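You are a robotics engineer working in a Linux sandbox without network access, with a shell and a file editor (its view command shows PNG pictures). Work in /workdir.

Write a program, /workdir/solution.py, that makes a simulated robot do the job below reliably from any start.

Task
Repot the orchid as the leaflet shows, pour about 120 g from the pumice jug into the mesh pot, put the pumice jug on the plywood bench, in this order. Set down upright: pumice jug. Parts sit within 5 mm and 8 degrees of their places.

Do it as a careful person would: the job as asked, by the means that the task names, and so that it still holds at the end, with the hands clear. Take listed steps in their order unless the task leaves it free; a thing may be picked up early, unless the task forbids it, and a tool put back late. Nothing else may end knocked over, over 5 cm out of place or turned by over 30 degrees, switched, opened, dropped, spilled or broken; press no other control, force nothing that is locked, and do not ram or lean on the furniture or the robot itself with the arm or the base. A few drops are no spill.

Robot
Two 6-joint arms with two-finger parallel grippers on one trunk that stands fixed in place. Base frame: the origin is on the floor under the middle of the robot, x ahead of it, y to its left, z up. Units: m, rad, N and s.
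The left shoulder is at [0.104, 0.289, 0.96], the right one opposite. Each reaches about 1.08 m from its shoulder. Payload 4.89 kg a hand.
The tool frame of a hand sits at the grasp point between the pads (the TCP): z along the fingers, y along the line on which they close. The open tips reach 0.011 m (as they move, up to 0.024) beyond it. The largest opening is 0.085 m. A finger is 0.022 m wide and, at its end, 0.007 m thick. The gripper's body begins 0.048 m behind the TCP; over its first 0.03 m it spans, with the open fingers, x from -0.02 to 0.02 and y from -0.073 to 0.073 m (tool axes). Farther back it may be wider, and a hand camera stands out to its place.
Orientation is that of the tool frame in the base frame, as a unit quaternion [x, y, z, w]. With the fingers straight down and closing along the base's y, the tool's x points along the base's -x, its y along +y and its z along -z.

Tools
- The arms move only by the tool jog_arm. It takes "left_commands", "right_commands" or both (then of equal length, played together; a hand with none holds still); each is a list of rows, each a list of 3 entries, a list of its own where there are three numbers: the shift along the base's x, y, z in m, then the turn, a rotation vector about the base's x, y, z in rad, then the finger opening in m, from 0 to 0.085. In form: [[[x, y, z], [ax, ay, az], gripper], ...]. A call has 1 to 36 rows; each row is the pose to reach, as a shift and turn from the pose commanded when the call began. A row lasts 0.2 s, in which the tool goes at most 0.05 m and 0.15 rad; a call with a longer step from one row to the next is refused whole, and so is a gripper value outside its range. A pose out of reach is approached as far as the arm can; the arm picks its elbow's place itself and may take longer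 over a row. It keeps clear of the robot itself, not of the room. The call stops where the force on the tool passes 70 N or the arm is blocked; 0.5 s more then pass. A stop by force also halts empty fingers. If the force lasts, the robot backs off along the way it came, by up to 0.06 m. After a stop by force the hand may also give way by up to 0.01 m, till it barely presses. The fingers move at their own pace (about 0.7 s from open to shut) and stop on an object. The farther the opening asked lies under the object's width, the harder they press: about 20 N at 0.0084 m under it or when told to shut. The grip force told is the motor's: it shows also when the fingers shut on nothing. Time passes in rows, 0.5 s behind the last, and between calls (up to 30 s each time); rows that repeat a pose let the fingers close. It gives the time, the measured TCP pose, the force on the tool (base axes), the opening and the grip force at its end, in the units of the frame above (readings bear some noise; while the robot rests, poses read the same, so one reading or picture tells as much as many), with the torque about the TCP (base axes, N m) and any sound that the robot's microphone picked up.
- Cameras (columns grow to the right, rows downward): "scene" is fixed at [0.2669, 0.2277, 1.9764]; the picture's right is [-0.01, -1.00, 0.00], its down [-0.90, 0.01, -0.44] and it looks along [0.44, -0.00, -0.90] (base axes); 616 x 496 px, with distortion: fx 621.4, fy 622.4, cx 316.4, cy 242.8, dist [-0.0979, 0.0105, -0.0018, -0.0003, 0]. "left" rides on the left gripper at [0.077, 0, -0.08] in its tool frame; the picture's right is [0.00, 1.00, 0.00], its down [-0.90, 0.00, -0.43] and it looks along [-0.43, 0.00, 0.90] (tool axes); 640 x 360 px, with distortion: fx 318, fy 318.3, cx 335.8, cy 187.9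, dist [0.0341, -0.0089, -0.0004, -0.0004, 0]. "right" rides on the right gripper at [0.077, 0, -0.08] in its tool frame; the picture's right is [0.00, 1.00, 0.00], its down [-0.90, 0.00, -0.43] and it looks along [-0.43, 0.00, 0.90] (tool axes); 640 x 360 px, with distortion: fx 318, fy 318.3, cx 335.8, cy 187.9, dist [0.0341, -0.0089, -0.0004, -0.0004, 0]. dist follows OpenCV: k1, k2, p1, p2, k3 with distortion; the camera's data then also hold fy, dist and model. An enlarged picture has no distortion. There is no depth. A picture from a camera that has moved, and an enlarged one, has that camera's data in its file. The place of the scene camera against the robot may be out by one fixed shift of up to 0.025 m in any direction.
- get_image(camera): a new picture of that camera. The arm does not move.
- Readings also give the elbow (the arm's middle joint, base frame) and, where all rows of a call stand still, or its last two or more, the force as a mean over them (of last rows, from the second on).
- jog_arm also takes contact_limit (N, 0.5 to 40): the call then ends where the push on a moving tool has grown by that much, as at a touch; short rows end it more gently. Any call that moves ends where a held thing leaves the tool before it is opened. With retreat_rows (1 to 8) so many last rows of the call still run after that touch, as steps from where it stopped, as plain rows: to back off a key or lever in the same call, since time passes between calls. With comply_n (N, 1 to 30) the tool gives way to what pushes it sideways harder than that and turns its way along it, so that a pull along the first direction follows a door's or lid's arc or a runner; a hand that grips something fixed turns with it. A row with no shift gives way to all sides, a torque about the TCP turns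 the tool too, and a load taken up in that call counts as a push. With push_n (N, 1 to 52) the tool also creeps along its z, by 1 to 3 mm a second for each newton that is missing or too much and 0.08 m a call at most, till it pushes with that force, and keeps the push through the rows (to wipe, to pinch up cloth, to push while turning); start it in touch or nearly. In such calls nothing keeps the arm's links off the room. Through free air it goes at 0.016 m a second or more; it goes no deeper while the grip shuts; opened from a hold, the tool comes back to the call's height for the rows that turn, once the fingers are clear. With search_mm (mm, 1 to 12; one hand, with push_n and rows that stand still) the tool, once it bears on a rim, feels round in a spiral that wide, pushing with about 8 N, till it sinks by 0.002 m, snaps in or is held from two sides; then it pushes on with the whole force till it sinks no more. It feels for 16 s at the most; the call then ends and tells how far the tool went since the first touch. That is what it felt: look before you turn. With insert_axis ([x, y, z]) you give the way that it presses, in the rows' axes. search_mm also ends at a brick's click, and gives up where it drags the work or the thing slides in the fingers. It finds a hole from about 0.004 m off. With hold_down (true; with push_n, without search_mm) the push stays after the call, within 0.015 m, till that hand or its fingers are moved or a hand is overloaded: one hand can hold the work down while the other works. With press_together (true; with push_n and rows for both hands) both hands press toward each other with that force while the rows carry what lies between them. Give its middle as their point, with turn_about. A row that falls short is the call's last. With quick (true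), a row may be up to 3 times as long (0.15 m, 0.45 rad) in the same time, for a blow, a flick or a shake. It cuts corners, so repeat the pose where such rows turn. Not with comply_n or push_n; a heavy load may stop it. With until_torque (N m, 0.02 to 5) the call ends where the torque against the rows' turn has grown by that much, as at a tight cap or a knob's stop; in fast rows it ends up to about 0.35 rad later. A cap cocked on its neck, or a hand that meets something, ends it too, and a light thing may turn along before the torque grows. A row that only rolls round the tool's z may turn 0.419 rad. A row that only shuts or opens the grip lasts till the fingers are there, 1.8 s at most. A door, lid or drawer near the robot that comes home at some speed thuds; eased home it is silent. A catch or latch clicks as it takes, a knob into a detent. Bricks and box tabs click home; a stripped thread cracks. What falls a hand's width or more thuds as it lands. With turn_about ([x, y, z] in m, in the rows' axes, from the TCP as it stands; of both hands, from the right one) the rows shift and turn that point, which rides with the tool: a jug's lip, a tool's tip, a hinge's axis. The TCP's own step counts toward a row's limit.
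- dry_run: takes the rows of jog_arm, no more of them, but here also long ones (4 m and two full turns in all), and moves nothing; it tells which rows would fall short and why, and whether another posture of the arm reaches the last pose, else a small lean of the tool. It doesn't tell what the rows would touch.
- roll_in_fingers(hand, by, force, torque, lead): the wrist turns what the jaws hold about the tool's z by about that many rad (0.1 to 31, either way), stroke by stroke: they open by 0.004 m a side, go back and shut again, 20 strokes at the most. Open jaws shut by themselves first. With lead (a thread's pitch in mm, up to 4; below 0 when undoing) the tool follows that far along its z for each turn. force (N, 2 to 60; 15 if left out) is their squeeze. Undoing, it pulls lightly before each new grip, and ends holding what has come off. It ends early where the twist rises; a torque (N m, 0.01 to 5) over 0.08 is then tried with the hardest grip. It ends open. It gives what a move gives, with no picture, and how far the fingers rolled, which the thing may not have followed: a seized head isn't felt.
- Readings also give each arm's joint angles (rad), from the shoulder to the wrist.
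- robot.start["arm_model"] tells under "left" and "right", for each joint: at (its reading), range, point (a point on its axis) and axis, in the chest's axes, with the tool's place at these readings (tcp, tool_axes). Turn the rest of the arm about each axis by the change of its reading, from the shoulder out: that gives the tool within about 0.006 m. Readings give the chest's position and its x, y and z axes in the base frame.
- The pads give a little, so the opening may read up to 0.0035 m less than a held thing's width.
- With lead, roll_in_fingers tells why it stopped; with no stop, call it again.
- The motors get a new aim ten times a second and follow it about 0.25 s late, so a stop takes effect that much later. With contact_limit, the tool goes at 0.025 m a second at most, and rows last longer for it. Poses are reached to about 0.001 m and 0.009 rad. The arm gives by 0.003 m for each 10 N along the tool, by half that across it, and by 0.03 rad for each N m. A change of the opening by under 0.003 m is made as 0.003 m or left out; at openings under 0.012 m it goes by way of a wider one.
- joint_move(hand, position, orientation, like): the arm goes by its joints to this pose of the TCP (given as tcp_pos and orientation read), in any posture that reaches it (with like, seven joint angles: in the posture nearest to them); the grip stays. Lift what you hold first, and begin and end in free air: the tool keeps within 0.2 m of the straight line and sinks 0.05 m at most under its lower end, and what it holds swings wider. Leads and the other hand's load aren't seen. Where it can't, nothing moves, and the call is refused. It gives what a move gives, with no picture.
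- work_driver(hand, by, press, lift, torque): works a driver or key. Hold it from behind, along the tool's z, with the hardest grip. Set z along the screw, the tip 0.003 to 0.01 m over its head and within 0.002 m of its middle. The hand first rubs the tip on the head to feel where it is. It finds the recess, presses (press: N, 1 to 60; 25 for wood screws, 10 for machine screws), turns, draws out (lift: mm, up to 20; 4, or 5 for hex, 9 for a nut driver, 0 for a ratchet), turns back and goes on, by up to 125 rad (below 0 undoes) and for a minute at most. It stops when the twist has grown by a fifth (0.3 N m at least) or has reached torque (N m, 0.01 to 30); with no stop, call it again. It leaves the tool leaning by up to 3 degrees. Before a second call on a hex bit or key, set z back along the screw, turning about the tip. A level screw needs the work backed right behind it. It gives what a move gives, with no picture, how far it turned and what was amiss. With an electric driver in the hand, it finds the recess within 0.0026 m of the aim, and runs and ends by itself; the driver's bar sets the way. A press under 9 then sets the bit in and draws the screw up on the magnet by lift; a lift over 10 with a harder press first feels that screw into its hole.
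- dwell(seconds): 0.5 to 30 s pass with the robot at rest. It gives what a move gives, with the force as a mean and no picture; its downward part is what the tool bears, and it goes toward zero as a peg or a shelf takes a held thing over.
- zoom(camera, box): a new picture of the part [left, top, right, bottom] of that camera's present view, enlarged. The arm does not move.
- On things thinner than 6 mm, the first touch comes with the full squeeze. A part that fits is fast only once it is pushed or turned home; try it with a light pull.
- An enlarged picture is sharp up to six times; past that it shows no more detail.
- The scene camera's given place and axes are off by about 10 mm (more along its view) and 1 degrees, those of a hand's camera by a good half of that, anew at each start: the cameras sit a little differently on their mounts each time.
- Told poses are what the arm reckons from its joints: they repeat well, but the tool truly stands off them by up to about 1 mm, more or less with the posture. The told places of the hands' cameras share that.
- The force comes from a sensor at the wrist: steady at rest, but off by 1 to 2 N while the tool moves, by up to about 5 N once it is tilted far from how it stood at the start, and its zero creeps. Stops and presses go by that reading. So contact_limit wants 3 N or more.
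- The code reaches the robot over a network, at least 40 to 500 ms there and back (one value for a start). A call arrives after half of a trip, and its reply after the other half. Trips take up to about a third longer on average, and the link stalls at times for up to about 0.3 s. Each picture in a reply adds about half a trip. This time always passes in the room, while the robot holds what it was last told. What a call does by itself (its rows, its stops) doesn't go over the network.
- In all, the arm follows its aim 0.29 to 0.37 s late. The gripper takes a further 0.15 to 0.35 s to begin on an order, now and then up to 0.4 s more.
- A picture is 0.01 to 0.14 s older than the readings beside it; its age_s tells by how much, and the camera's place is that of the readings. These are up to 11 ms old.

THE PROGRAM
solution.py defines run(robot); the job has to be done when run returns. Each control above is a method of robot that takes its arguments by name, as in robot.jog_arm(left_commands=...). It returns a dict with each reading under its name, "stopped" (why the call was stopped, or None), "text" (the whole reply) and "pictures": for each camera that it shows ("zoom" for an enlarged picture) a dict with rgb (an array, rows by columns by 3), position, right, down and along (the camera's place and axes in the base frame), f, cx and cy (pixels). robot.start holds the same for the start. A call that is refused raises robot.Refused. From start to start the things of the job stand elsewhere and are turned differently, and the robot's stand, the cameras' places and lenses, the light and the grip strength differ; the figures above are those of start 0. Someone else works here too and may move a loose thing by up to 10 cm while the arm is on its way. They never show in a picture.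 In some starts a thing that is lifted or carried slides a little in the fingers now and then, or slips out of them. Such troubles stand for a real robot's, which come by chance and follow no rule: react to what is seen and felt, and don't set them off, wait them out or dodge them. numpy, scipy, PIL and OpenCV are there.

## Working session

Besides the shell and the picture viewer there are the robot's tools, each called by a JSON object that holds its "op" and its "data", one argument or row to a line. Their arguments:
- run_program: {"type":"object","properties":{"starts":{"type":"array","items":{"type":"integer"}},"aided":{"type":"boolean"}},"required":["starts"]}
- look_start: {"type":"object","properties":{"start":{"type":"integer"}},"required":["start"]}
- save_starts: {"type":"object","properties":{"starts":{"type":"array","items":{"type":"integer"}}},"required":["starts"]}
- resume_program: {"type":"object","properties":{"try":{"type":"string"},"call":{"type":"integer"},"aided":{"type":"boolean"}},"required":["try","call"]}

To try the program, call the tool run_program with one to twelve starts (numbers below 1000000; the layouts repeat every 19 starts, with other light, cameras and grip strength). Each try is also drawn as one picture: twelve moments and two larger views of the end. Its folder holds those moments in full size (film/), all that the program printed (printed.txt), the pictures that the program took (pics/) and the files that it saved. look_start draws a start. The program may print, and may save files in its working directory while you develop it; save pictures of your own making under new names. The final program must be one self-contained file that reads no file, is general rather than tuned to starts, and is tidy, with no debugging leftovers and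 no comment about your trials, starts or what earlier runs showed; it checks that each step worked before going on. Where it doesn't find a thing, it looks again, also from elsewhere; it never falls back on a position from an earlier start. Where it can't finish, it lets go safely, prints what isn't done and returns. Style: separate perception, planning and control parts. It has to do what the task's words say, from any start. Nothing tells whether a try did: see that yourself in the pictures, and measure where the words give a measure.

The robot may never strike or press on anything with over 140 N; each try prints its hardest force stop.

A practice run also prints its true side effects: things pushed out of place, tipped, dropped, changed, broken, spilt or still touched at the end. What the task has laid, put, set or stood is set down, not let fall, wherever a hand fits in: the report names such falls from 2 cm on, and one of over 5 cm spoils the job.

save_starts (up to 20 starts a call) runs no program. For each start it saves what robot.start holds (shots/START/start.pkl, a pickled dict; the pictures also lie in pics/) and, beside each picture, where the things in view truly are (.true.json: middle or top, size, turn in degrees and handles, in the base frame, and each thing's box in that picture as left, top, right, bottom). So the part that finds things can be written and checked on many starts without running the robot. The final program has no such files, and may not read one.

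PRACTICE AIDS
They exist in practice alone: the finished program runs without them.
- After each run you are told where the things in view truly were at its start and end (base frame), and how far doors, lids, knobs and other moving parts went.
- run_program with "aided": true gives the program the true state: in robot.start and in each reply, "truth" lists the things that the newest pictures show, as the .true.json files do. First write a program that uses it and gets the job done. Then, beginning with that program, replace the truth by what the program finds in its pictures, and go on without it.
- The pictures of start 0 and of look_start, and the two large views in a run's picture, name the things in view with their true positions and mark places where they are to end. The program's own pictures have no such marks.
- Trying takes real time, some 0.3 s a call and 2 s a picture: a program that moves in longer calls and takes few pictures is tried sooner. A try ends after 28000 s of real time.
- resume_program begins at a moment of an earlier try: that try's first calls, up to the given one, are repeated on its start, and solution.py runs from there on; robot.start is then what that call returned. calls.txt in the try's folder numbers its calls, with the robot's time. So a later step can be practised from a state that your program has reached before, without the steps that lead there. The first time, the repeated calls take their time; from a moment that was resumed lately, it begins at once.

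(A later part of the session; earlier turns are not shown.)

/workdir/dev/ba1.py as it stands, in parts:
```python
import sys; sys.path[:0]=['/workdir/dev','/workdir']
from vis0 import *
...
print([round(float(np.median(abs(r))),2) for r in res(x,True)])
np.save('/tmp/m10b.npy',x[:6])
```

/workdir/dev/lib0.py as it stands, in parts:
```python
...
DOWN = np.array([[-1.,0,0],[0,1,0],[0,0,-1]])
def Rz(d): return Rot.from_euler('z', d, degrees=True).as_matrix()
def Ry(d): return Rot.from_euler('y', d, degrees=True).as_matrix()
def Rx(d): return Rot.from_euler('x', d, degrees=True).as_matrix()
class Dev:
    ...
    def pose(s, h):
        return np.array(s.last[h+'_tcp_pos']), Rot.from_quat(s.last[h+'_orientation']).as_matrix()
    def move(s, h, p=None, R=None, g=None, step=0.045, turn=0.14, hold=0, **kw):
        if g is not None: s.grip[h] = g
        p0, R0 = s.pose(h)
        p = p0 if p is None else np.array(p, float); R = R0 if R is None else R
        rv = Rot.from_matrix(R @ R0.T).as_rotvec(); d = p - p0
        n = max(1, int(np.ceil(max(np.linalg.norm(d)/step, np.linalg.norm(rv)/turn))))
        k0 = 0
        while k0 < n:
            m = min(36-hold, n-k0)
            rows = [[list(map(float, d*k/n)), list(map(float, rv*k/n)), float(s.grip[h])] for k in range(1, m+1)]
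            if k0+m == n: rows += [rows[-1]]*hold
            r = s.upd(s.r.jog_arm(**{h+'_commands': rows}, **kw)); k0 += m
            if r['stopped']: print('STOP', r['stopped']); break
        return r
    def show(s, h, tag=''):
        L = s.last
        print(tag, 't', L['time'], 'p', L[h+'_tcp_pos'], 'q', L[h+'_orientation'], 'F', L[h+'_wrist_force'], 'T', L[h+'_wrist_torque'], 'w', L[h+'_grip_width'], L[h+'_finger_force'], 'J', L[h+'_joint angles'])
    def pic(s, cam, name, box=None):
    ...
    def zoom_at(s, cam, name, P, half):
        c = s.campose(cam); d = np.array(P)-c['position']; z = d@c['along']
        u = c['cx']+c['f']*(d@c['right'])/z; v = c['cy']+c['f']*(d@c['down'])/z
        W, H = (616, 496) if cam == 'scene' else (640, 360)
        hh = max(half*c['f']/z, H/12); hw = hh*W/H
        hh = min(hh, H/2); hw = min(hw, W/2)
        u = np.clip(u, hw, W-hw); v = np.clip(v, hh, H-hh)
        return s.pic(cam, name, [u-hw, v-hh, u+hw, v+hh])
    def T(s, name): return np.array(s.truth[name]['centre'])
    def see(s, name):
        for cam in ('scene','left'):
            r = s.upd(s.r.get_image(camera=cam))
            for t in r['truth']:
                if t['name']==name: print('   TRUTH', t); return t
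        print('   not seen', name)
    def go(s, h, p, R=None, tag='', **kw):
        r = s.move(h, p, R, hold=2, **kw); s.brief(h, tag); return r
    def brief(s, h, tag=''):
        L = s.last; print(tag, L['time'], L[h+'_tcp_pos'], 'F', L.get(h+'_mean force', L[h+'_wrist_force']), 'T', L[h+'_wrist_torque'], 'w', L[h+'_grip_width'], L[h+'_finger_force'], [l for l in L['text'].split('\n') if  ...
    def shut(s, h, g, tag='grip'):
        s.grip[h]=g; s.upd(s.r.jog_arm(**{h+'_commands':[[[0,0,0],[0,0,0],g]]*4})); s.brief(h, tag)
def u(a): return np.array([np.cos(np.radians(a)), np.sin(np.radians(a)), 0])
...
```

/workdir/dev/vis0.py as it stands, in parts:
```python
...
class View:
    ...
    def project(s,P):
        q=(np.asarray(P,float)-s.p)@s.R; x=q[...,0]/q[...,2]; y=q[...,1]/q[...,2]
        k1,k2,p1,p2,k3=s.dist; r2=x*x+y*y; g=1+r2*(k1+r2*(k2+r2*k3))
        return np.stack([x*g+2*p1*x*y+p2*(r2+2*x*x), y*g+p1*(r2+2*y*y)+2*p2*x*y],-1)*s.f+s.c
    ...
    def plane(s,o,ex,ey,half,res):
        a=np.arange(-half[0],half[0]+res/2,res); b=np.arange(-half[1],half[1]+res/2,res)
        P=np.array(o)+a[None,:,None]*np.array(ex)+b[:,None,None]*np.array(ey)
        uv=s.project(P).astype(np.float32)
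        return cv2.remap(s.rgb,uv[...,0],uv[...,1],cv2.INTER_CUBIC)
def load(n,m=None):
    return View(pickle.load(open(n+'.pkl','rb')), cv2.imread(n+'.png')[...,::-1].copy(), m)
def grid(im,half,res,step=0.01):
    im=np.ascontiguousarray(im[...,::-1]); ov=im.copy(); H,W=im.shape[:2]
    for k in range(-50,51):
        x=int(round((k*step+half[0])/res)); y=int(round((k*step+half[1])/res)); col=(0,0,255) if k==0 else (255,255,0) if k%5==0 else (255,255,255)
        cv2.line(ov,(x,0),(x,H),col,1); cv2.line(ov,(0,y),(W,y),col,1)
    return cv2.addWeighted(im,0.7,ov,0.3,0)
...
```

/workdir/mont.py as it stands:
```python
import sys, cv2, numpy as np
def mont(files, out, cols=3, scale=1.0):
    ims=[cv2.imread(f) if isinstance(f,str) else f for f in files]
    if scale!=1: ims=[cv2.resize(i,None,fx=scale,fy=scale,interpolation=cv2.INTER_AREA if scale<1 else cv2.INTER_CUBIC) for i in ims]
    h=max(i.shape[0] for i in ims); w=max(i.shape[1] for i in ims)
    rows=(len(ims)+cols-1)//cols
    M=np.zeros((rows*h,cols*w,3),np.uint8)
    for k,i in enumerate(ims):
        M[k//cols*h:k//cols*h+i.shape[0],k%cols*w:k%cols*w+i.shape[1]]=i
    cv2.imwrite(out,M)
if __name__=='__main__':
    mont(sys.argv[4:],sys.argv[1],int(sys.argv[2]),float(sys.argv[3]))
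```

```bash
cd /workdir; d=runs/005_start10; head -c 7000 $d/printed.txt | cut -c1-210; python3 mont.py /tmp/a.png 4 0.75 $d/{r1,r4,m1,m2,c0,c2,c4,l920}.png; python3 mont.py /tmp/b.png 3 1 $d/{r2,r3,m0,m3,m40,m41,m42,c1,c3}.png
```

```text
 5.0 [0.5935, 0.0641, 1.073] F [-0.69, -0.75, -0.49] T [0.06, -0.18, 0.02] w 0.016 0.1 []
 7.5 [0.5935, 0.0646, 0.8025] F [-0.5, -0.53, -0.41] T [0.11, -0.14, 0.0] w 0.016 0.1 []
STOP stopped in row 2 (left hand): the force on the tool changed by as much as was asked; the commanded pose now lies on the row's line, as far along as the tool got
down 9.6 [0.5936, 0.065, 0.7806] F [-1.6, -0.1, 1.9] T [0.01, -0.15, 0.01] w 0.016 0.1 []
grip 11.8 [0.5936, 0.065, 0.7807] F [-1.05, 0.08, 0.47] T [0.03, -0.15, 0.0] w 0.0028 38.2 []
up 14.1 [0.5937, 0.065, 0.9733] F [-0.96, -0.25, -0.5] T [0.06, 0.01, -0.02] w 0.0028 38.7 []
   TRUTH {'name': 'pot riser', 'centre': [0.616, 0.078, 0.942], 'size': [0.094, 0.094, 0.02], 'yaw': -89.0, 'tilt': 0, 'foot_top_z': [0.932, 0.953]}
 16.6 [0.7572, 0.1973, 0.9795] F [-0.58, 0.44, -0.68] T [-0.06, -0.13, 0.04] w 0.0028 38.6 []
pre 18.5 [0.7575, 0.1976, 0.8103] F [-0.52, 0.11, -1.81] T [-0.1, -0.13, 0.04] w 0.0028 38.3 []
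STOP stopped in row 1 (left hand): the force on the tool changed by as much as was asked; the commanded pose now lies on the row's line, as far along as the tool got
down 20.6 [0.7577, 0.1982, 0.7889] F [-0.8, -0.1, 0.6] T [0.01, -0.01, 0.0] w 0.0028 38.6 []
time: 20.6
left_tcp_pos: [0.7577, 0.1982, 0.7889]
left_orientation: [-0.256, 0.958, -0.035, -0.128]
left_wrist_force: [-0.8, -0.1, 0.6]
left_wrist_torque: [0.01, -0.01, 0.0]
left_grip_width: 0.0028
left_finger_force: 38.6
left_joint angles: [0.073, 0.869, 0.0, 1.21, 1.855, 1.422, 0.579]
left_elbow: 
grip 22.6 [0.7578, 0.1982, 0.7889] F [-0.97, -0.4, -0.24] T [0.06, -0.1, 0.0] w 0.0127 0.1 []
 24.9 [0.7573, 0.1982, 1.0296] F [-1.04, -0.39, 0.16] T [0.1, -0.06, -0.03] w 0.0127 0.1 []
   TRUTH {'name': 'pot riser', 'centre': [0.78, 0.211, 0.758], 'size': [0.094, 0.094, 0.02], 'yaw': -90.0, 'tilt': 0, 'foot_top_z': [0.748, 0.768]}
 27.0 [0.8224, 0.0507, 1.0436] F [-0.8, -0.2, 0.1] T [0.02, -0.09, 0.0] w 0.03 0.0 []
 28.5 [0.8435, -0.0013, 0.9276] F [-0.3, 0.2, -0.3] T [-0.04, -0.03, 0.0] w 0.03 0.0 []
down 33.7 [0.8539, -0.0199, 0.8492] F [-1.17, 0.08, -0.18] T [-0.03, -0.15, 0.01] w 0.03 0.1 []
grip 35.6 [0.8531, -0.0196, 0.8502] F [-0.62, -0.02, 1.17] T [0.24, -0.02, -0.05] w 0.0188 43.9 []
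up 36.7 [0.8535, -0.0198, 0.8597] F [-0.8, 0.2, -1.4] T [-0.06, -0.12, 0.0] w 0.0188 43.5 []
   TRUTH {'name': 'mesh pot', 'centre': [0.827, 0.024, 0.802], 'size': [0.126, 0.123, 0.105], 'yaw': 92.0, 'tilt': 2, 'foot_top_z': [0.746, 0.857]}
 40.7 [0.8013, 0.123, 1.0236] F [-0.81, 0.19, -1.2] T [0.04, -0.05, 0.0] w 0.0188 43.9 []
 44.3 [0.7488, 0.2652, 1.0174] F [-0.51, -0.29, -1.34] T [0.11, -0.04, -0.01] w 0.0188 43.6 []
   TRUTH {'name': 'mesh pot', 'centre': [0.772, 0.219, 0.959], 'size': [0.126, 0.123, 0.105], 'yaw': -88.0, 'tilt': 5, 'foot_top_z': [0.902, 1.017]}
 46.2 [0.7497, 0.2643, 0.8968] F [3.64, -1.9, 0.25] T [-0.21, -0.26, 0.1] w 0.0188 43.6 []
STOP stopped in row 1 (left hand): the force on the tool changed by as much as was asked; the commanded pose now lies on the row's line, as far along as the tool got
down 47.9 [0.7493, 0.2649, 0.8809] F [0.2, -0.6, 0.3] T [0.01, -0.24, 0.02] w 0.0188 44.1 []
   TRUTH {'name': 'mesh pot', 'centre': [0.773, 0.218, 0.824], 'size': [0.126, 0.123, 0.105], 'yaw': -88.0, 'tilt': 4, 'foot_top_z': [0.766, 0.881]}
grip 51.0 [0.7474, 0.2656, 0.8809] F [-0.07, -0.44, -0.73] T [0.01, -0.13, 0.0] w 0.0216 0.1 []
 53.1 [0.7487, 0.2649, 1.0768] F [-1.08, -0.29, -0.37] T [0.04, -0.11, -0.01] w 0.0216 0.1 []
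   TRUTH {'name': 'mesh pot', 'centre': [0.771, 0.218, 0.821], 'size': [0.126, 0.123, 0.105], 'yaw': -90.0, 'tilt': 0, 'foot_top_z': [0.768, 0.873]}
 56.8 [0.8002, 0.2113, 1.0501] F [-0.28, -0.41, -0.4] T [0.07, 0.0, 0.0] w 0.0216 0.1 []
 59.5 [0.8552, 0.2108, 0.9501] F [-0.56, -0.07, -0.68] T [-0.02, -0.13, 0.0] w 0.0216 0.0 []
 61.7 [0.8836, 0.2103, 0.9525] F [-0.7, -0.5, -1.0] T [0.06, -0.06, -0.01] w 0.0216 0.0 []
 64.3 [0.8195, 0.1716, 0.9513] F [-0.57, -0.5, -0.85] T [0.11, -0.12, -0.01] w 0.0216 0.1 []
 66.1 [0.8171, 0.254, 0.952] F [-0.39, 0.13, -0.85] T [0.08, 0.0, -0.02] w 0.0216 0.1 []
 68.4 [0.6998, 0.2504, 1.0998] F [-1.06, -0.15, -0.32] T [-0.07, -0.07, 0.01] w 0.0216 0.1 []
 71.1 [0.5486, 0.4016, 1.0901] F [-0.85, 0.15, -0.9] T [0.03, -0.05, 0.0] w 0.0396 0.1 []
 73.4 [0.5476, 0.4022, 0.8302] F [0.07, 0.25, -0.67] T [0.02, -0.06, 0.01] w 0.0396 0.0 []
down 76.3 [0.5487, 0.4018, 0.7903] F [-0.12, -0.21, -0.54] T [0.09, 0.03, 0.01] w 0.0396 0.0 []
grip 78.2 [0.5485, 0.4019, 0.7899] F [-0.35, -0.51, -0.41] T [0.11, 0.0, 0.01] w 0.022 39.9 []
up 80.8 [0.5476, 0.4014, 1.0903] F [-1.28, 0.31, -0.02] T [-0.08, -0.11, -0.01] w 0.022 39.6 []
   TRUTH {'name': 'air cone', 'centre': [0.548, 0.402, 1.065], 'size': [0.048, 0.048, 0.048], 'yaw': -74.0, 'tilt': 0, 'foot_top_z': [1.041, 1.089]}
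 83.8 [0.7798, 0.2112, 1.0894] F [-0.53, -0.74, -0.25] T [0.05, -0.13, 0.0] w 0.022 39.3 []
 86.0 [0.7802, 0.2111, 0.8698] F [-0.06, -0.46, -1.03] T [0.15, -0.1, 0.0] w 0.022 39.3 []
STOP stopped in row 1 (left hand): the force on the tool changed by as much as was asked; the commanded pose now lies on the row's line, as far along as the tool got
down 87.7 [0.7802, 0.2111, 0.853] F [-0.3, -0.9, -0.4] T [0.13, -0.02, 0.0] w 0.022 39.4 []
grip 90.0 [0.7803, 0.2114, 0.8539] F [-0.4, -0.57, -0.34] T [0.1, -0.06, 0.0] w 0.03 0.1 []
 92.4 [0.7798, 0.2111, 1.0896] F [-0.65, -0.44, -0.21] T [0.09, -0.15, 0.0] w 0.0295 0.1 []
   TRUTH {'name': 'air cone', 'centre': [0.754, 0.234, 0.803], 'size': [0.048, 0.048, 0.048], 'yaw': -96.0, 'tilt': 66, 'foot_top_z': [0.763, 0.843]}
   TRUTH {'name': 'mesh pot', 'centre': [0.774, 0.218, 0.821], 'size': [0.126, 0.123, 0.105], 'yaw': -91.0, 'tilt': 0, 'foot_top_z': [0.768, 0.873]}
grip 94.8 [0.7797, 0.2111, 1.0899] F [-0.87, -0.46, -0.86] T [0.07, -0.17, 0.01] w 0.0 35.5 []
 97.6 [0.7862, 0.4396, 1.0798] F [-0.49, -0.03, -0.49] T [0.05, -0.04, 0.0] w 0.0 35.3 []
 99.7 [0.7863, 0.4397, 0.9854] F [-0.53, 0.15, -0.39] T [-0.05, -0.07, 0.0] w 0.0 35.3 []
sweep 103.6 [0.7159, 0.4402, 0.9844] F [-0.17, -0.56, -0.22] T [0.16, -0.06, 0.0] w 0.0 35.4 []
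   TRUTH {'name': 'potbound orchid', 'centre': [0.713, 0.418, 0.87], 'size': [0.168, 0.056, 0.25], 'yaw': -73.0, 'tilt': 2, 'foot_top_z': [0.743, 0.996]}
 106.7 [0.7857, 0.4405, 0.9853] F [-0.88, -0.26, -0.54] T [0.01, -0.07, -0.01] w 0.0 35.5 []
 108.4 [0.7859, 0.4399, 1.0798] F [-0.73, 0.01, -0.17] T [0.01, -0.05, -0.01] w 0.0 35.2 []
 111.0 [0.7866, 0.4398, 0.9503] F [-0.3, -0.15, -0.55] T [0.04, -0.03, 0.0] w 0.0 35.6 []
sweep 114.9 [0.7155, 0.4399, 0.9499] F [0.44, 0.18, -0.45] T [-0.07, 0.09, 0.0] w 0.0 35.5 []
   TRUTH {'name': 'potbound orchid', 'centre': [0.702, 0.42, 0.872], 'size': [0.168, 0.056, 0.25], 'yaw': -72.0, 'tilt': 6, 'foot_top_z': [0.742, 1.001]}
 118.1 [0.7861, 0.44, 0.9499] F [-0.91, -0.16, -0.22] T [0.0, -0.17, 0.0] w 0.0 35.5 []
 119.8 [0.786, 0.4401, 1.0805] F [-1.01, 0.07, -0.22] T [-0.01, 0.06, -0.01] w 0.0 34.7 []
 122.8 [0.7863, 0.4399, 0.9198] F [-0.4, 0.11
```

View /tmp/a.png

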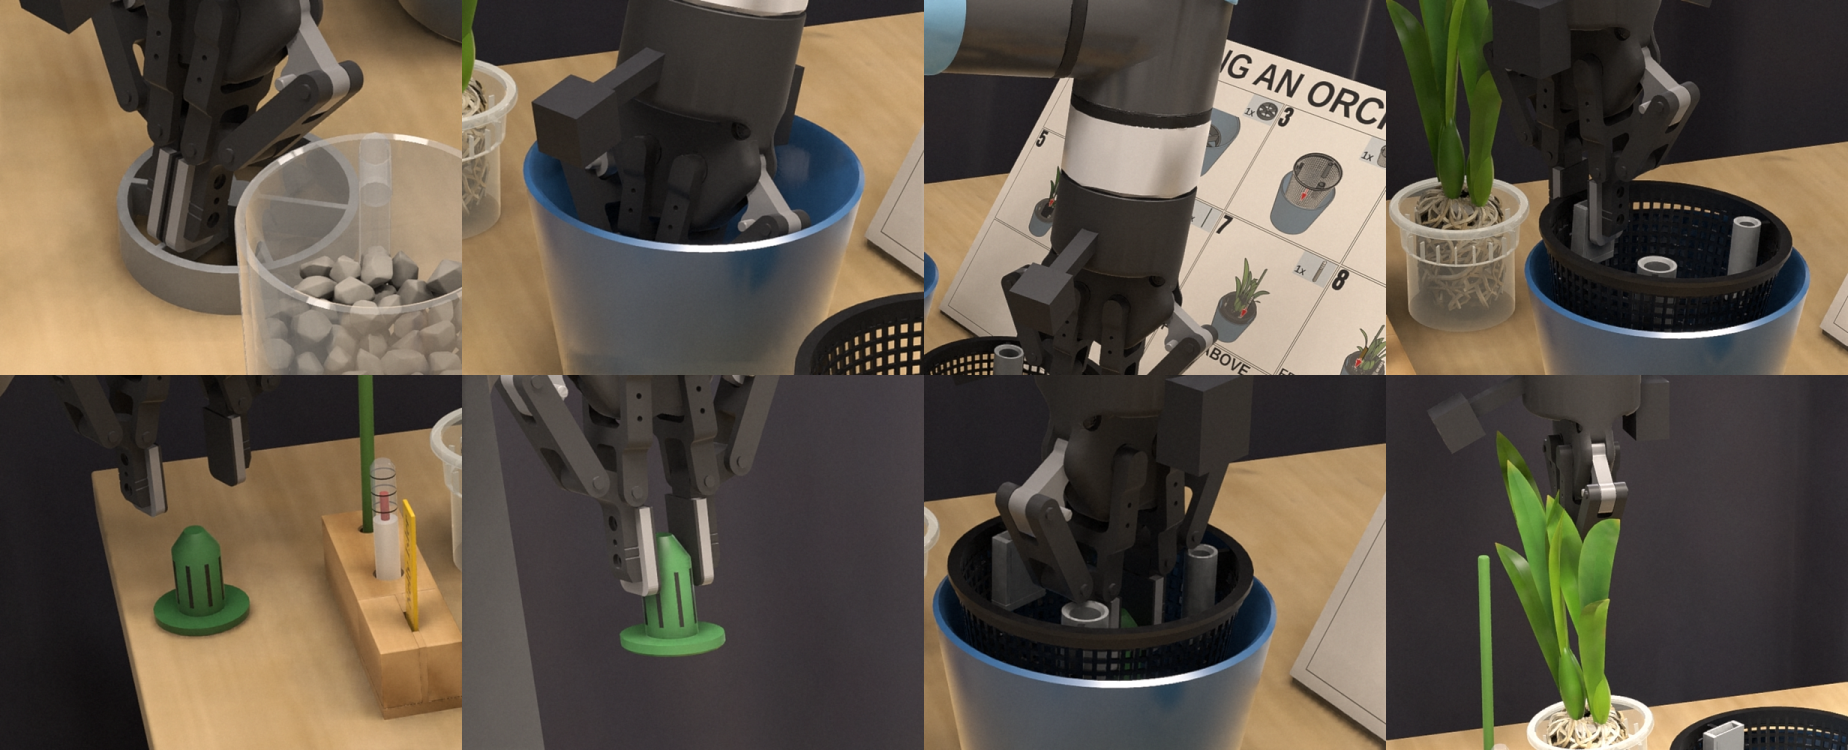

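View /tmp/b.png

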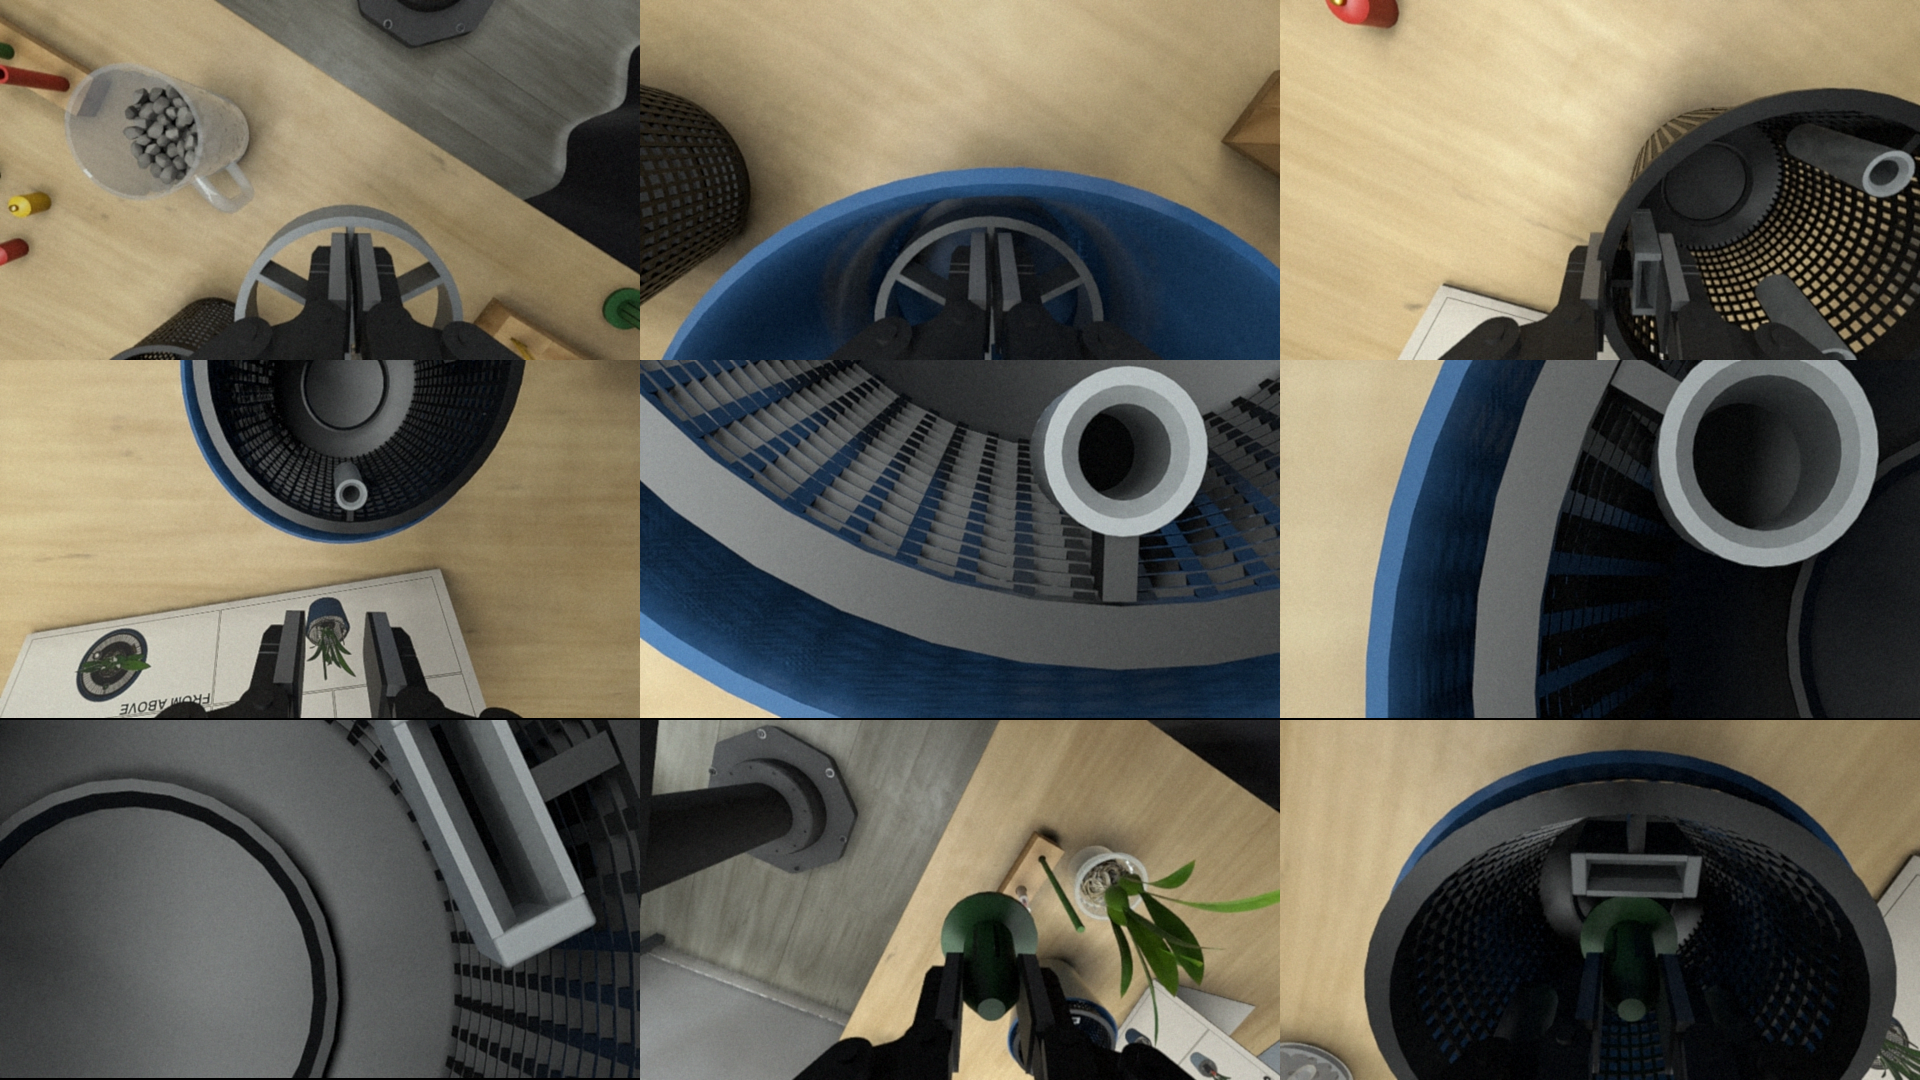

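```bash
cd /workdir; cat >> dev/lib0.py <<'EOF'
def look(P, eye, up):
    """tool pose that puts the hand camera at eye, looking at P, picture top toward up"""
    al=np.array(P,float)-eye; al/=np.linalg.norm(al); dn=-np.array(up,float); dn-=al*(dn@al); dn/=np.linalg.norm(dn); rt=np.cross(dn,al)
    a=np.radians(25.6); M=np.column_stack([[0,1,0],[-np.cos(a),0,-np.sin(a)],[-np.sin(a),0,np.cos(a)]])
    R=np.column_stack([rt,dn,al])@M.T
    return np.array(eye)-R@[0.077,0,-0.08], R
EOF
cat > dev/e4.py <<'EOF'
def run(robot):
    d = Dev(robot); L='left'
    d.move('right', [0.45,-0.55,1.2])
    c=d.T('potbound orchid'); c[2]=0.88; k=0
    for az,el,dist in [(180,88,0.3),(180,65,0.33),(180,45,0.33),(180,25,0.36),(210,25,0.36),(215,50,0.33),(240,30,0.36),(265,35,0.36),(265,55,0.33),(290,65,0.33),(260,75,0.33)]:
        eye=c+dist*(u(az)*np.cos(np.radians(el))+Z*np.sin(np.radians(el)))
        p,R=look(c,eye,-u(az)*np.sin(np.radians(el))+Z*np.cos(np.radians(el)))
        if k==0: d.go(L,[0.5,0.35,1.25],Rz(-90)@DOWN); d.go(L,[0.55,0.35,1.25],Rz(-170)@DOWN)
        p,R=look(c,eye,Rz(20)@(-u(az)*np.sin(np.radians(el)))+Z*np.cos(np.radians(el)))
        d.go(L,p,R); d.show(L); d.zoom_at(L,f'o{k}',c,0.14); k+=1
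EOF
cat dev/lib0.py dev/e4.py > solution.py
```

```text
(no output)
```

{"op": "run_program", "data": {
  "starts": [10],
  "aided": true
}}

```text
start 10: the program ran to its end; ended at 28 s after 25 calls; force stops 0; side effects: none; picture: runs/006_start10/film.png
truly, at the start (base frame, m): pot riser middle [0.616, 0.078, 0.75], turned -89.0 degrees; mesh pot middle [0.823, 0.034, 0.793], turned 90.0 degrees; air cone middle [0.548, 0.402, 0.764], turned -74.0 degrees; potbound orchid middle [0.716, 0.42, 0.869], turned -73.0 degrees; green cane middle [0.638, 0.398, 0.846], turned -90.0 degrees; water level gauge middle [0.635, 0.351, 0.791], turned -90.0 degrees; yellow name tag middle [0.636, 0.301, 0.791], turned -90.0 degrees; pumice jug middle [0.627, -0.059, 0.803], turned 73.0 degrees; plywood bench top [0.86, -0.129, 0.74], turned -90.0 degrees
truly, at the end (base frame, m): pot riser middle [0.616, 0.078, 0.75], turned -89.0 degrees; mesh pot middle [0.823, 0.034, 0.793], turned 90.0 degrees; air cone middle [0.548, 0.402, 0.764], turned -74.0 degrees; potbound orchid middle [0.716, 0.42, 0.869], turned -73.0 degrees; green cane middle [0.638, 0.398, 0.846], turned -90.0 degrees; water level gauge middle [0.635, 0.351, 0.791], turned -90.0 degrees; yellow name tag middle [0.636, 0.301, 0.791], turned -90.0 degrees; pumice jug middle [0.627, -0.059, 0.803], turned 73.0 degrees; plywood bench top [0.86, -0.129, 0.74], turned -90.0 degrees; outgrown clear pot middle [0.717, 0.416, 0.776], turned -73.0 degrees; glazed cover pot middle [0.78, 0.211, 0.798], turned -90.0 degrees
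.0701] q [0.893, 0.155, 0.422, 0.0] F [-0.9, -0.1, 0.0] T [0.03, -0.09, 0.0] w 0.0853 0.1 J [-0.271, -0.133, 0.0, 2.335, 3.072, 1.497, -3.033]
 16.3 [0.5334, 0.4108, 1.0144] F [-1.88, -0.03, 0.35] T [0.04, -0.18, 0.0] w 0.0853 0.1 []
 t 16.3 p [0.5334, 0.4108, 1.0144] q [0.809, 0.124, 0.574, 0.02] F [-1.1, 0.1, -0.9] T [0.04, -0.18, 0.0] w 0.0853 0.1 J [-0.422, 0.155, 0.0, 2.704, 4.067, 1.285, -3.06]
 18.5 [0.5133, 0.4107, 0.9952] F [-2.9, 1.1, -1.1] T [0.01, -0.27, -0.17] w 0.0853 0.1 []
 t 18.5 p [0.5133, 0.4107, 0.9952] q [0.777, 0.109, 0.62, 0.024] F [-2.9, 1.1, -1.1] T [0.01, -0.27, -0.17] w 0.0853 0.1 J [-0.499, 0.436, 0.0, 2.777, 4.533, 1.185, -3.06]
 20.2 [0.5071, 0.3174, 0.9645] F [-1.5, 1.2, -1.2] T [0.07, -0.17, -0.21] w 0.0853 0.1 []
 t 20.2 p [0.5071, 0.3174, 0.9645] q [0.688, 0.22, 0.681, -0.124] F [-1.5, 1.2, -1.2] T [0.07, -0.17, -0.21] w 0.0853 0.1 J [0.312, 0.764, 0.0, 2.407, 4.681, 2.37, -2.967]
 22.4 [0.5822, 0.3151, 1.0304] F [0.11, 1.16, -2.85] T [0.07, -0.23, -0.12] w 0.0853 0.1 []
 t 22.4 p [0.5822, 0.3151, 1.0304] q [0.754, 0.376, 0.518, -0.144] F [-0.6, 1.0, -1.8] T [0.07, -0.23, -0.12] w 0.0853 0.1 J [0.302, 0.269, 0.0, 2.222, 3.321, 2.466, -2.334]
 23.5 [0.5851, 0.2994, 1.0229] F [-0.2, 1.6, -1.2] T [0.01, -0.13, -0.12] w 0.0853 0.0 []
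 t 23.5 p [0.5851, 0.2994, 1.0229] q [0.733, 0.386, 0.533, -0.172] F [-0.2, 1.6, -1.2] T [0.01, -0.13, -0.12] w 0.0853 0.0 J [0.358, 0.344, 0.0, 2.173, 3.302, 2.585, -2.267]
 24.6 [0.5857, 0.2986, 1.0229] F [-0.2, 1.1, -1.8] T [0.09, -0.19, -0.09] w 0.0853 0.0 []
 t 24.6 p [0.5857, 0.2986, 1.0229] q [0.733, 0.386, 0.533, -0.172] F [-0.2, 1.1, -1.8] T [0.09, -0.19, -0.09] w 0.0853 0.0 J [0.36, 0.346, 0.0, 2.169, 3.3, 2.585, -2.265]
 25.7 [0.5857, 0.2986, 1.0229] F [-0.5, 1.2, -1.2] T [0.03, -0.15, -0.12] w 0.0853 0.0 []
 t 25.7 p [0.5857, 0.2986, 1.0229] q [0.733, 0.386, 0.533, -0.172] F [-0.5, 1.2, -1.2] T [0.03, -0.15, -0.12] w 0.0853 0.0 J [0.36, 0.346, 0.0, 2.169, 3.3, 2.585, -2.265]
 26.8 [0.5857, 0.2986, 1.0229] F [-0.6, 0.8, -1.5] T [0.08, -0.19, -0.09] w 0.0853 0.1 []
 t 26.8 p [0.5857, 0.2986, 1.0229] q [0.733, 0.386, 0.533, -0.172] F [-0.6, 0.8, -1.5] T [0.08, -0.19, -0.09] w 0.0853 0.1 J [0.36, 0.346, 0.0, 2.169, 3.3, 2.585, -2.265]
 27.9 [0.5857, 0.2986, 1.0229] F [-0.5, 1.2, -1.7] T [0.09, -0.2, -0.12] w 0.0853 0.0 []
 t 27.9 p [0.5857, 0.2986, 1.0229] q [0.733, 0.386, 0.533, -0.172] F [-0.5, 1.2, -1.7] T [0.09, -0.2, -0.12] w 0.0853 0.0 J [0.36, 0.346, 0.0, 2.169, 3.3, 2.585, -2.265]
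```

```bash
cd /workdir; d=runs/006_start10; grep -a STOP $d/printed.txt | cut -c1-250; cat $d/calls.txt | tail -8 | cut -c1-300; python3 mont.py /tmp/a.png 3 1 $d/o{0,1,2,3,5,7}.png
```

```text
18 24.6 s jog_arm
19 24.7 s zoom
20 25.7 s jog_arm
21 25.8 s zoom
22 26.8 s jog_arm
23 26.9 s zoom
24 27.9 s jog_arm
25 28.0 s zoom
```

View /tmp/a.png

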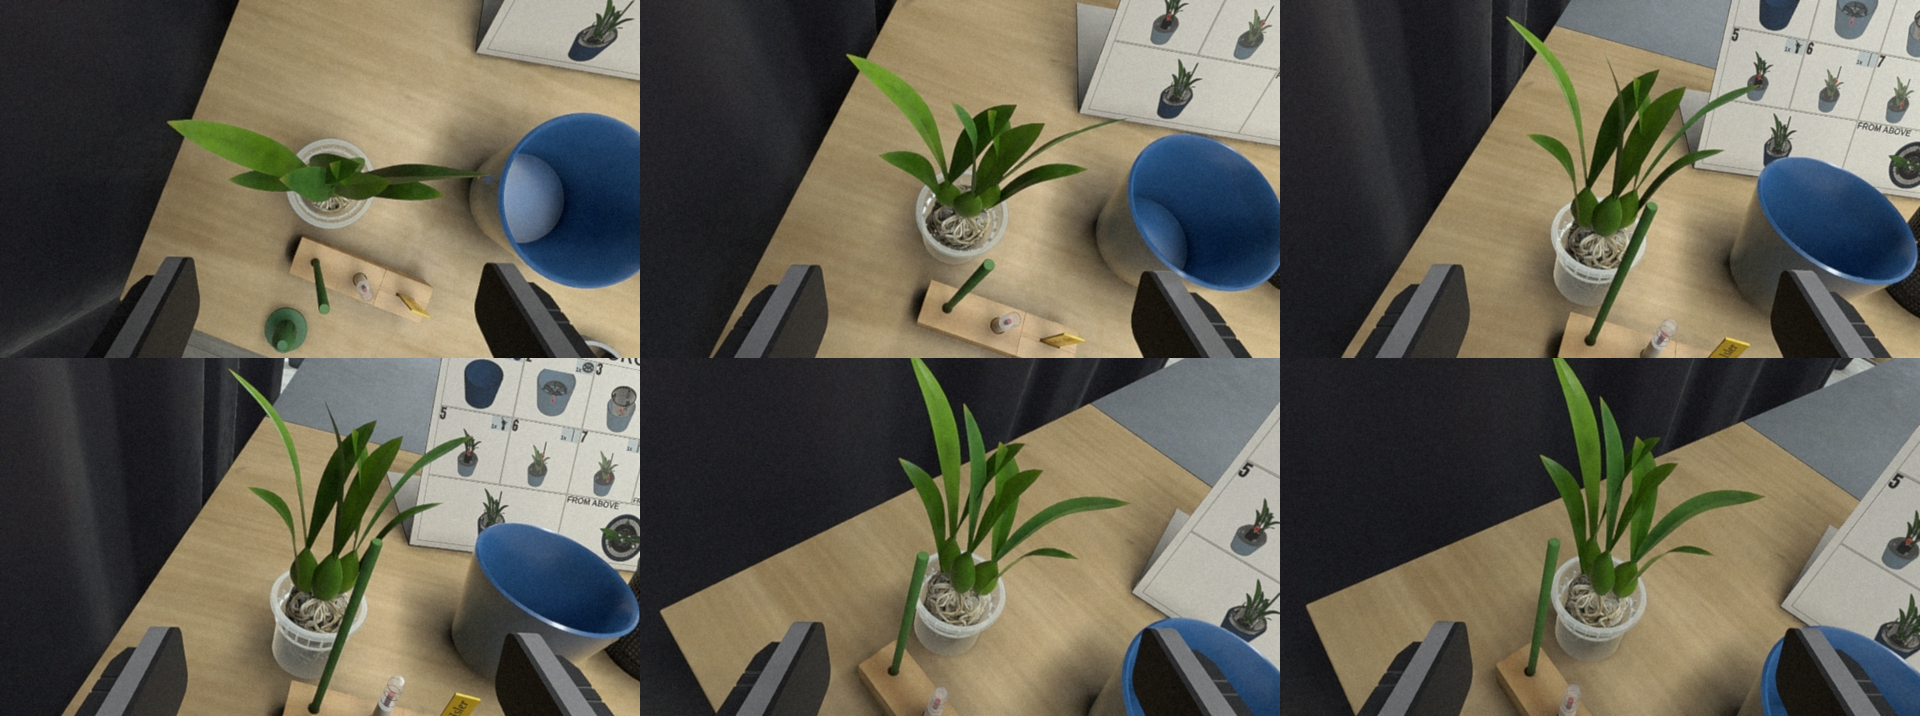

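```bash
cd /workdir; cat > dev/orch1.py <<'EOF'
import sys; sys.path[:0]=['/workdir/dev','/workdir']
from vis0 import *
from mont import mont
m=np.load('/tmp/m10b.npy')
V=[load(f'runs/006_start10/o{k}',m) for k in (0,1,2,3,4,5,7)]+[load('runs/004_start10/side_orch',m),load('runs/003_start10/orch_z',m)]
a=np.radians(-73); ex=np.array([np.cos(a),np.sin(a),0]); ey=np.array([-ex[1],ex[0],0]); o=np.array([0.7165,0.4168,0.74]); Z=np.array([0,0,1.])
xs=np.arange(-.11,.11,.001); ys=np.arange(-.04,.04,.001); zs=np.arange(0.05,.27,.001)
G=np.stack(np.meshgrid(xs,ys,zs,indexing='ij'),-1); P=o+G[...,:1]*ex+G[...,1:2]*ey+G[...,2:]*Z
cnt=np.zeros(G.shape[:3],int)
for v in V:
    f=cv2.GaussianBlur(v.rgb.astype(np.float32),(0,0),0.7); g=((f[...,1]>1.08*f[...,0])&(f[...,1]>1.15*f[...,2])).astype(np.uint8)
    g=cv2.dilate(g,np.ones((2,2),np.uint8))
    uv=v.project(P).astype(np.float32).reshape(len(xs),-1,2)
    cnt+=1-cv2.remap(g,uv[...,0],uv[...,1],cv2.INTER_NEAREST,borderValue=1).reshape(cnt.shape)
H=cnt==0; np.save('/tmp/hull.npy',G[H])
ims=[grid(V[3].plane(o+Z*0.15,ex,-Z,(.11,.11),.0004),(.11,.11),.0004)]
def dep(A,ax,flip):
    idx=np.where(A.any(ax),np.argmax(A,ax),-1); im=cv2.applyColorMap((np.clip(idx*255/A.shape[ax],0,255)).astype(np.uint8),cv2.COLORMAP_JET); im[idx<0]=0; return im
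im=dep(H,1,0).transpose(1,0,2)[::-1]; ims.append(grid(cv2.resize(im,None,fx=2.5,fy=2.5,interpolation=0)[...,::-1],(.11,.12),.0004))
im=dep(H,0,0).transpose(1,0,2)[::-1]; ims.append(grid(cv2.resize(im,None,fx=2.5,fy=2.5,interpolation=0)[...,::-1],(.04,.12),.0004))
mont(ims,'/tmp/a.png',3)
ims=[]
for z in (.08,.09,.10,.11,.12,.14,.16,.17,.18,.19,.2,.21):
    k=int(round((z-.05)*1000)); im=np.repeat((H[50:170,:,k].T[::-1]*255).astype(np.uint8)[...,None],3,2)
    im=grid(cv2.resize(im,None,fx=3.333,fy=3.333,interpolation=0),(.06,.04),.0003); cv2.putText(im,str(z),(5,20),0,0.7,(0,255,0),2); ims.append(im)
mont(ims,'/tmp/b.png',4)
EOF
python3 dev/orch1.py
```

```text
(no output)
```

View /tmp/a.png

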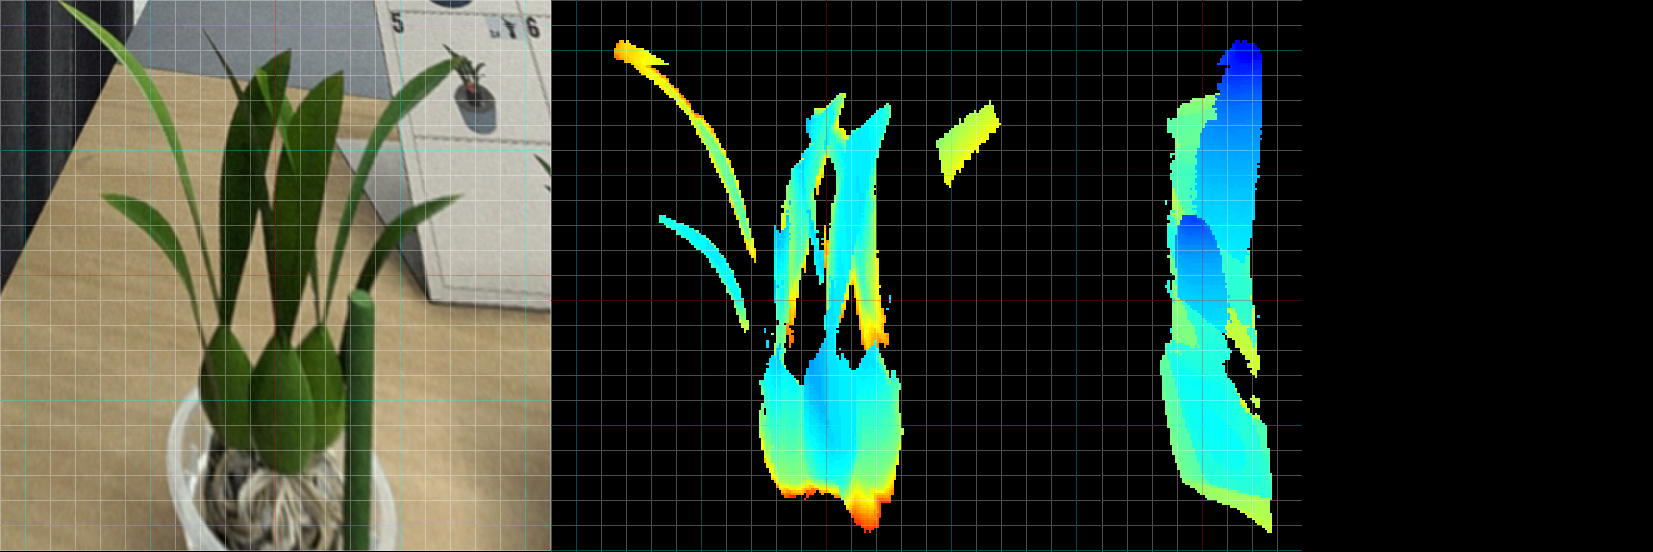

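View /tmp/b.png

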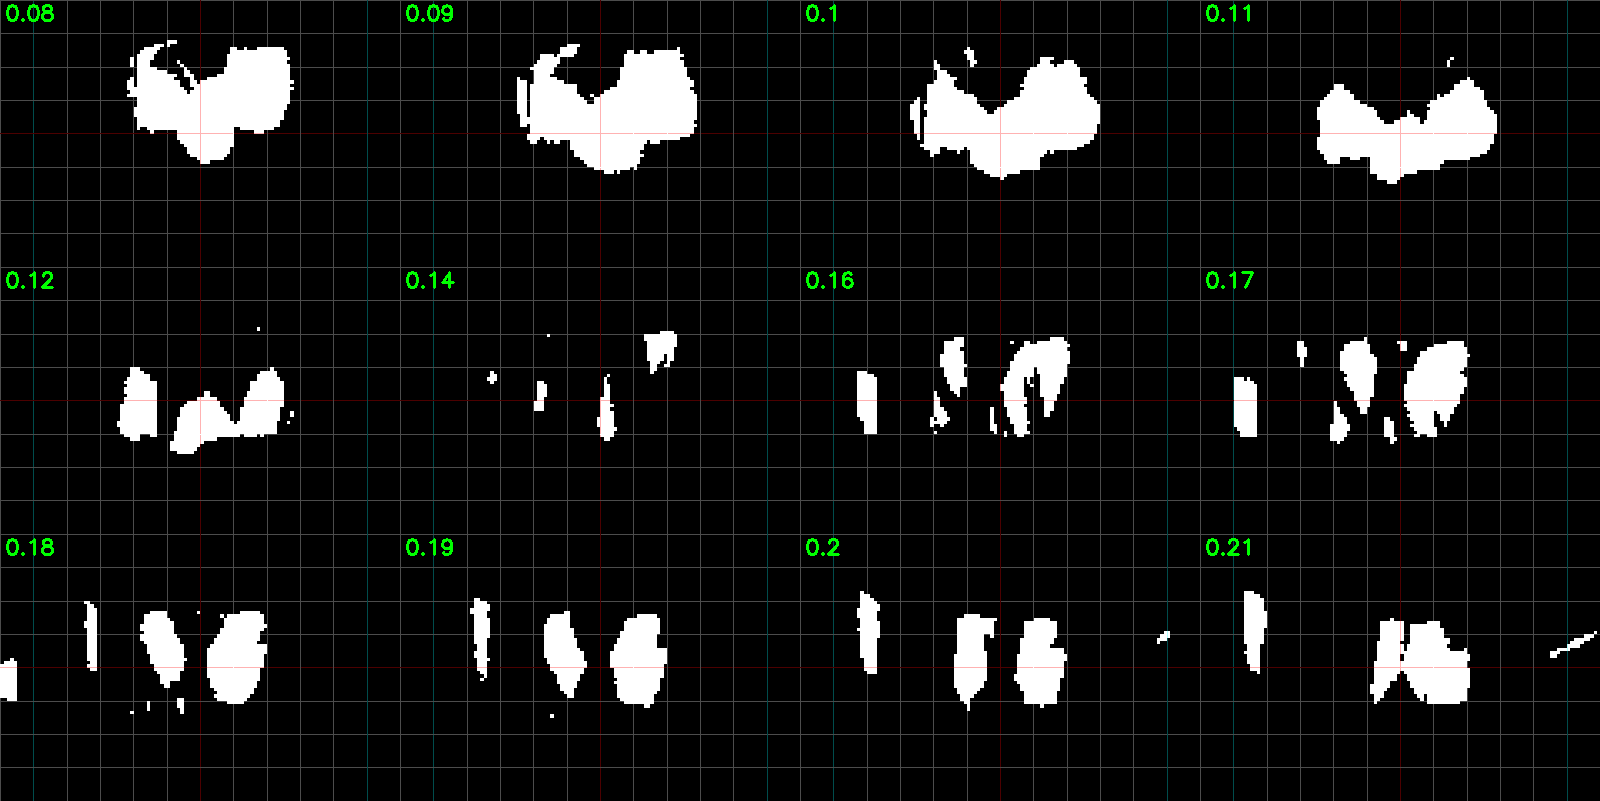

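```bash
cd /workdir; python3 - <<'EOF'
s=open('dev/lib0.py').read()
s=s.replace("""        r = s.move(h, p, R, hold=2, **kw); s.brief(h, tag); return r""","""        r = s.move(h, p, R, hold=2, **kw)
        for i in range(3):
            if not r['stopped'] and np.linalg.norm(s.pose(h)[0]-p)>0.003: print('again', r['text'][-200:] if i==2 else ''); r = s.move(h, p, R, hold=2, **kw)
        if tag: s.brief(h, tag)
        return r""")
s=s.replace("print('STOP', r['stopped'])","print('STOP', r['stopped'][:75])").replace("print('   TRUTH', t)","print('   TRUTH', name, t['centre'], t['yaw'], t['tilt'], t['foot_top_z'])")
open('dev/lib0.py','w').write(s)
EOF
cat > dev/e5.py <<'EOF'
def run(robot):
    d = Dev(robot); L='left'
    d.move('right', [0.45,-0.45,1.2])
    C=np.array([0.78,0.211,0]); 
    c=d.T('pot riser'); a=-89-60
    R=Rz(a+180)@Ry(15)@DOWN
    p=c+u(a)*0.019; p[2]=0.773
    d.go(L,p+Z*0.3,R,g=0.016); d.go(L,p+Z*0.03); d.go(L,p,contact_limit=4,tag='down'); d.shut(L,0)
    d.go(L,p+Z*0.2,tag='up'); d.see('pot riser')
    q=C+u(-150)*0.019+Z*0.78; R=Rz(30)@Ry(15)@DOWN
    d.go(L,q+Z*0.2,R); d.go(L,q+Z*0.03,tag='pre'); r=d.go(L,q-Z*0.005,contact_limit=4,tag='down'); d.shut(L,0.013); d.go(L,q+Z*0.25); d.see('pot riser')
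    c=d.T('mesh pot'); a=121
    R=Rz(a-90)@DOWN; p=c+u(a)*0.0625; p[2]=0.85
    d.go(L,p+Z*0.2,R,g=0.025); d.go(L,p+Z*0.04); d.go(L,p,contact_limit=4,tag='down'); d.shut(L,0); d.go(L,p+Z*0.17,tag='up'); d.see('mesh pot'); d.pic(L,'m0'); d.zoom_at('scene','m1',p+Z*0.13,0.08)
    q=C+u(a+180)*0.0625+Z*0.877
    d.go(L,(p+q)/2+Z*0.16,Rz(-90)@R); d.go(L,q+Z*0.14,Rz(-180)@R); t=d.see('mesh pot'); q[:2]+=C[:2]-t['centre'][:2]; d.go(L,q+Z*0.02,tag='pre'); d.go(L,q-Z*0.01,contact_limit=4,tag='down'); d.see('mesh pot'); d.shut(L,0.02); d.go(L,q+Z*0.2); C[:2]=d.see('mesh pot')['centre'][:2]
    c=d.T('air cone'); p=c.copy(); p[2]=0.79
    d.go(L,[0.7,0.25,1.1],Rz(-62)@DOWN); d.go(L,p+Z*0.3,Rz(-62)@DOWN,g=0.04); d.go(L,p+Z*0.04); d.go(L,p,contact_limit=4,tag='down'); d.shut(L,0.012); d.go(L,p+Z*0.3,tag='up'); d.see('air cone')
    q=C+Z*0.82; d.go(L,q+Z*0.27); d.go(L,q+Z*0.05); d.go(L,q-Z*0.005,contact_limit=3,tag='down'); d.pic(L,'c3'); d.zoom_at('scene','c4',q+Z*0.05,0.07); d.see('air cone'); d.shut(L,0.027); d.go(L,q+Z*0.27); d.see('air cone'); d.see('mesh pot')
    c=np.array([0.7165,0.4168,0.74]); p=c+u(-73)*0.003+u(17)*0.003+Z*0.203; R=Rz(17+90)@DOWN
    d.go(L,[0.7,0.3,1.1],Rz(20)@DOWN,g=0.06); d.go(L,p+Z*0.15,R); d.go(L,p+Z*0.06); d.go(L,p,contact_limit=3,tag='down'); d.see('potbound orchid'); d.shut(L,0); d.see('potbound orchid'); d.zoom_at('scene','o0',c+Z*0.15,0.14)
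    for k in (0.005,0.01,0.03,0.09,0.2): d.go(L,p+Z*k,step=0.01 if k<0.05 else 0.03,tag='lift')
    d.see('potbound orchid'); d.see('outgrown clear pot'); d.zoom_at('scene','o1',c+Z*0.33,0.14); d.pic(L,'o2')
    d.go(L,[0.65,0.1,1.2],R); d.go(L,[0.65,0.05,1.25],Rx(-75)@R,turn=0.08); d.zoom_at('scene','o3',[0.65,-0.08,1.2],0.07); d.go(L,[0.65,0.1,1.2],R,turn=0.08); d.see('potbound orchid')
EOF
cat dev/lib0.py dev/e5.py > solution.py
```

```text
(no output)
```

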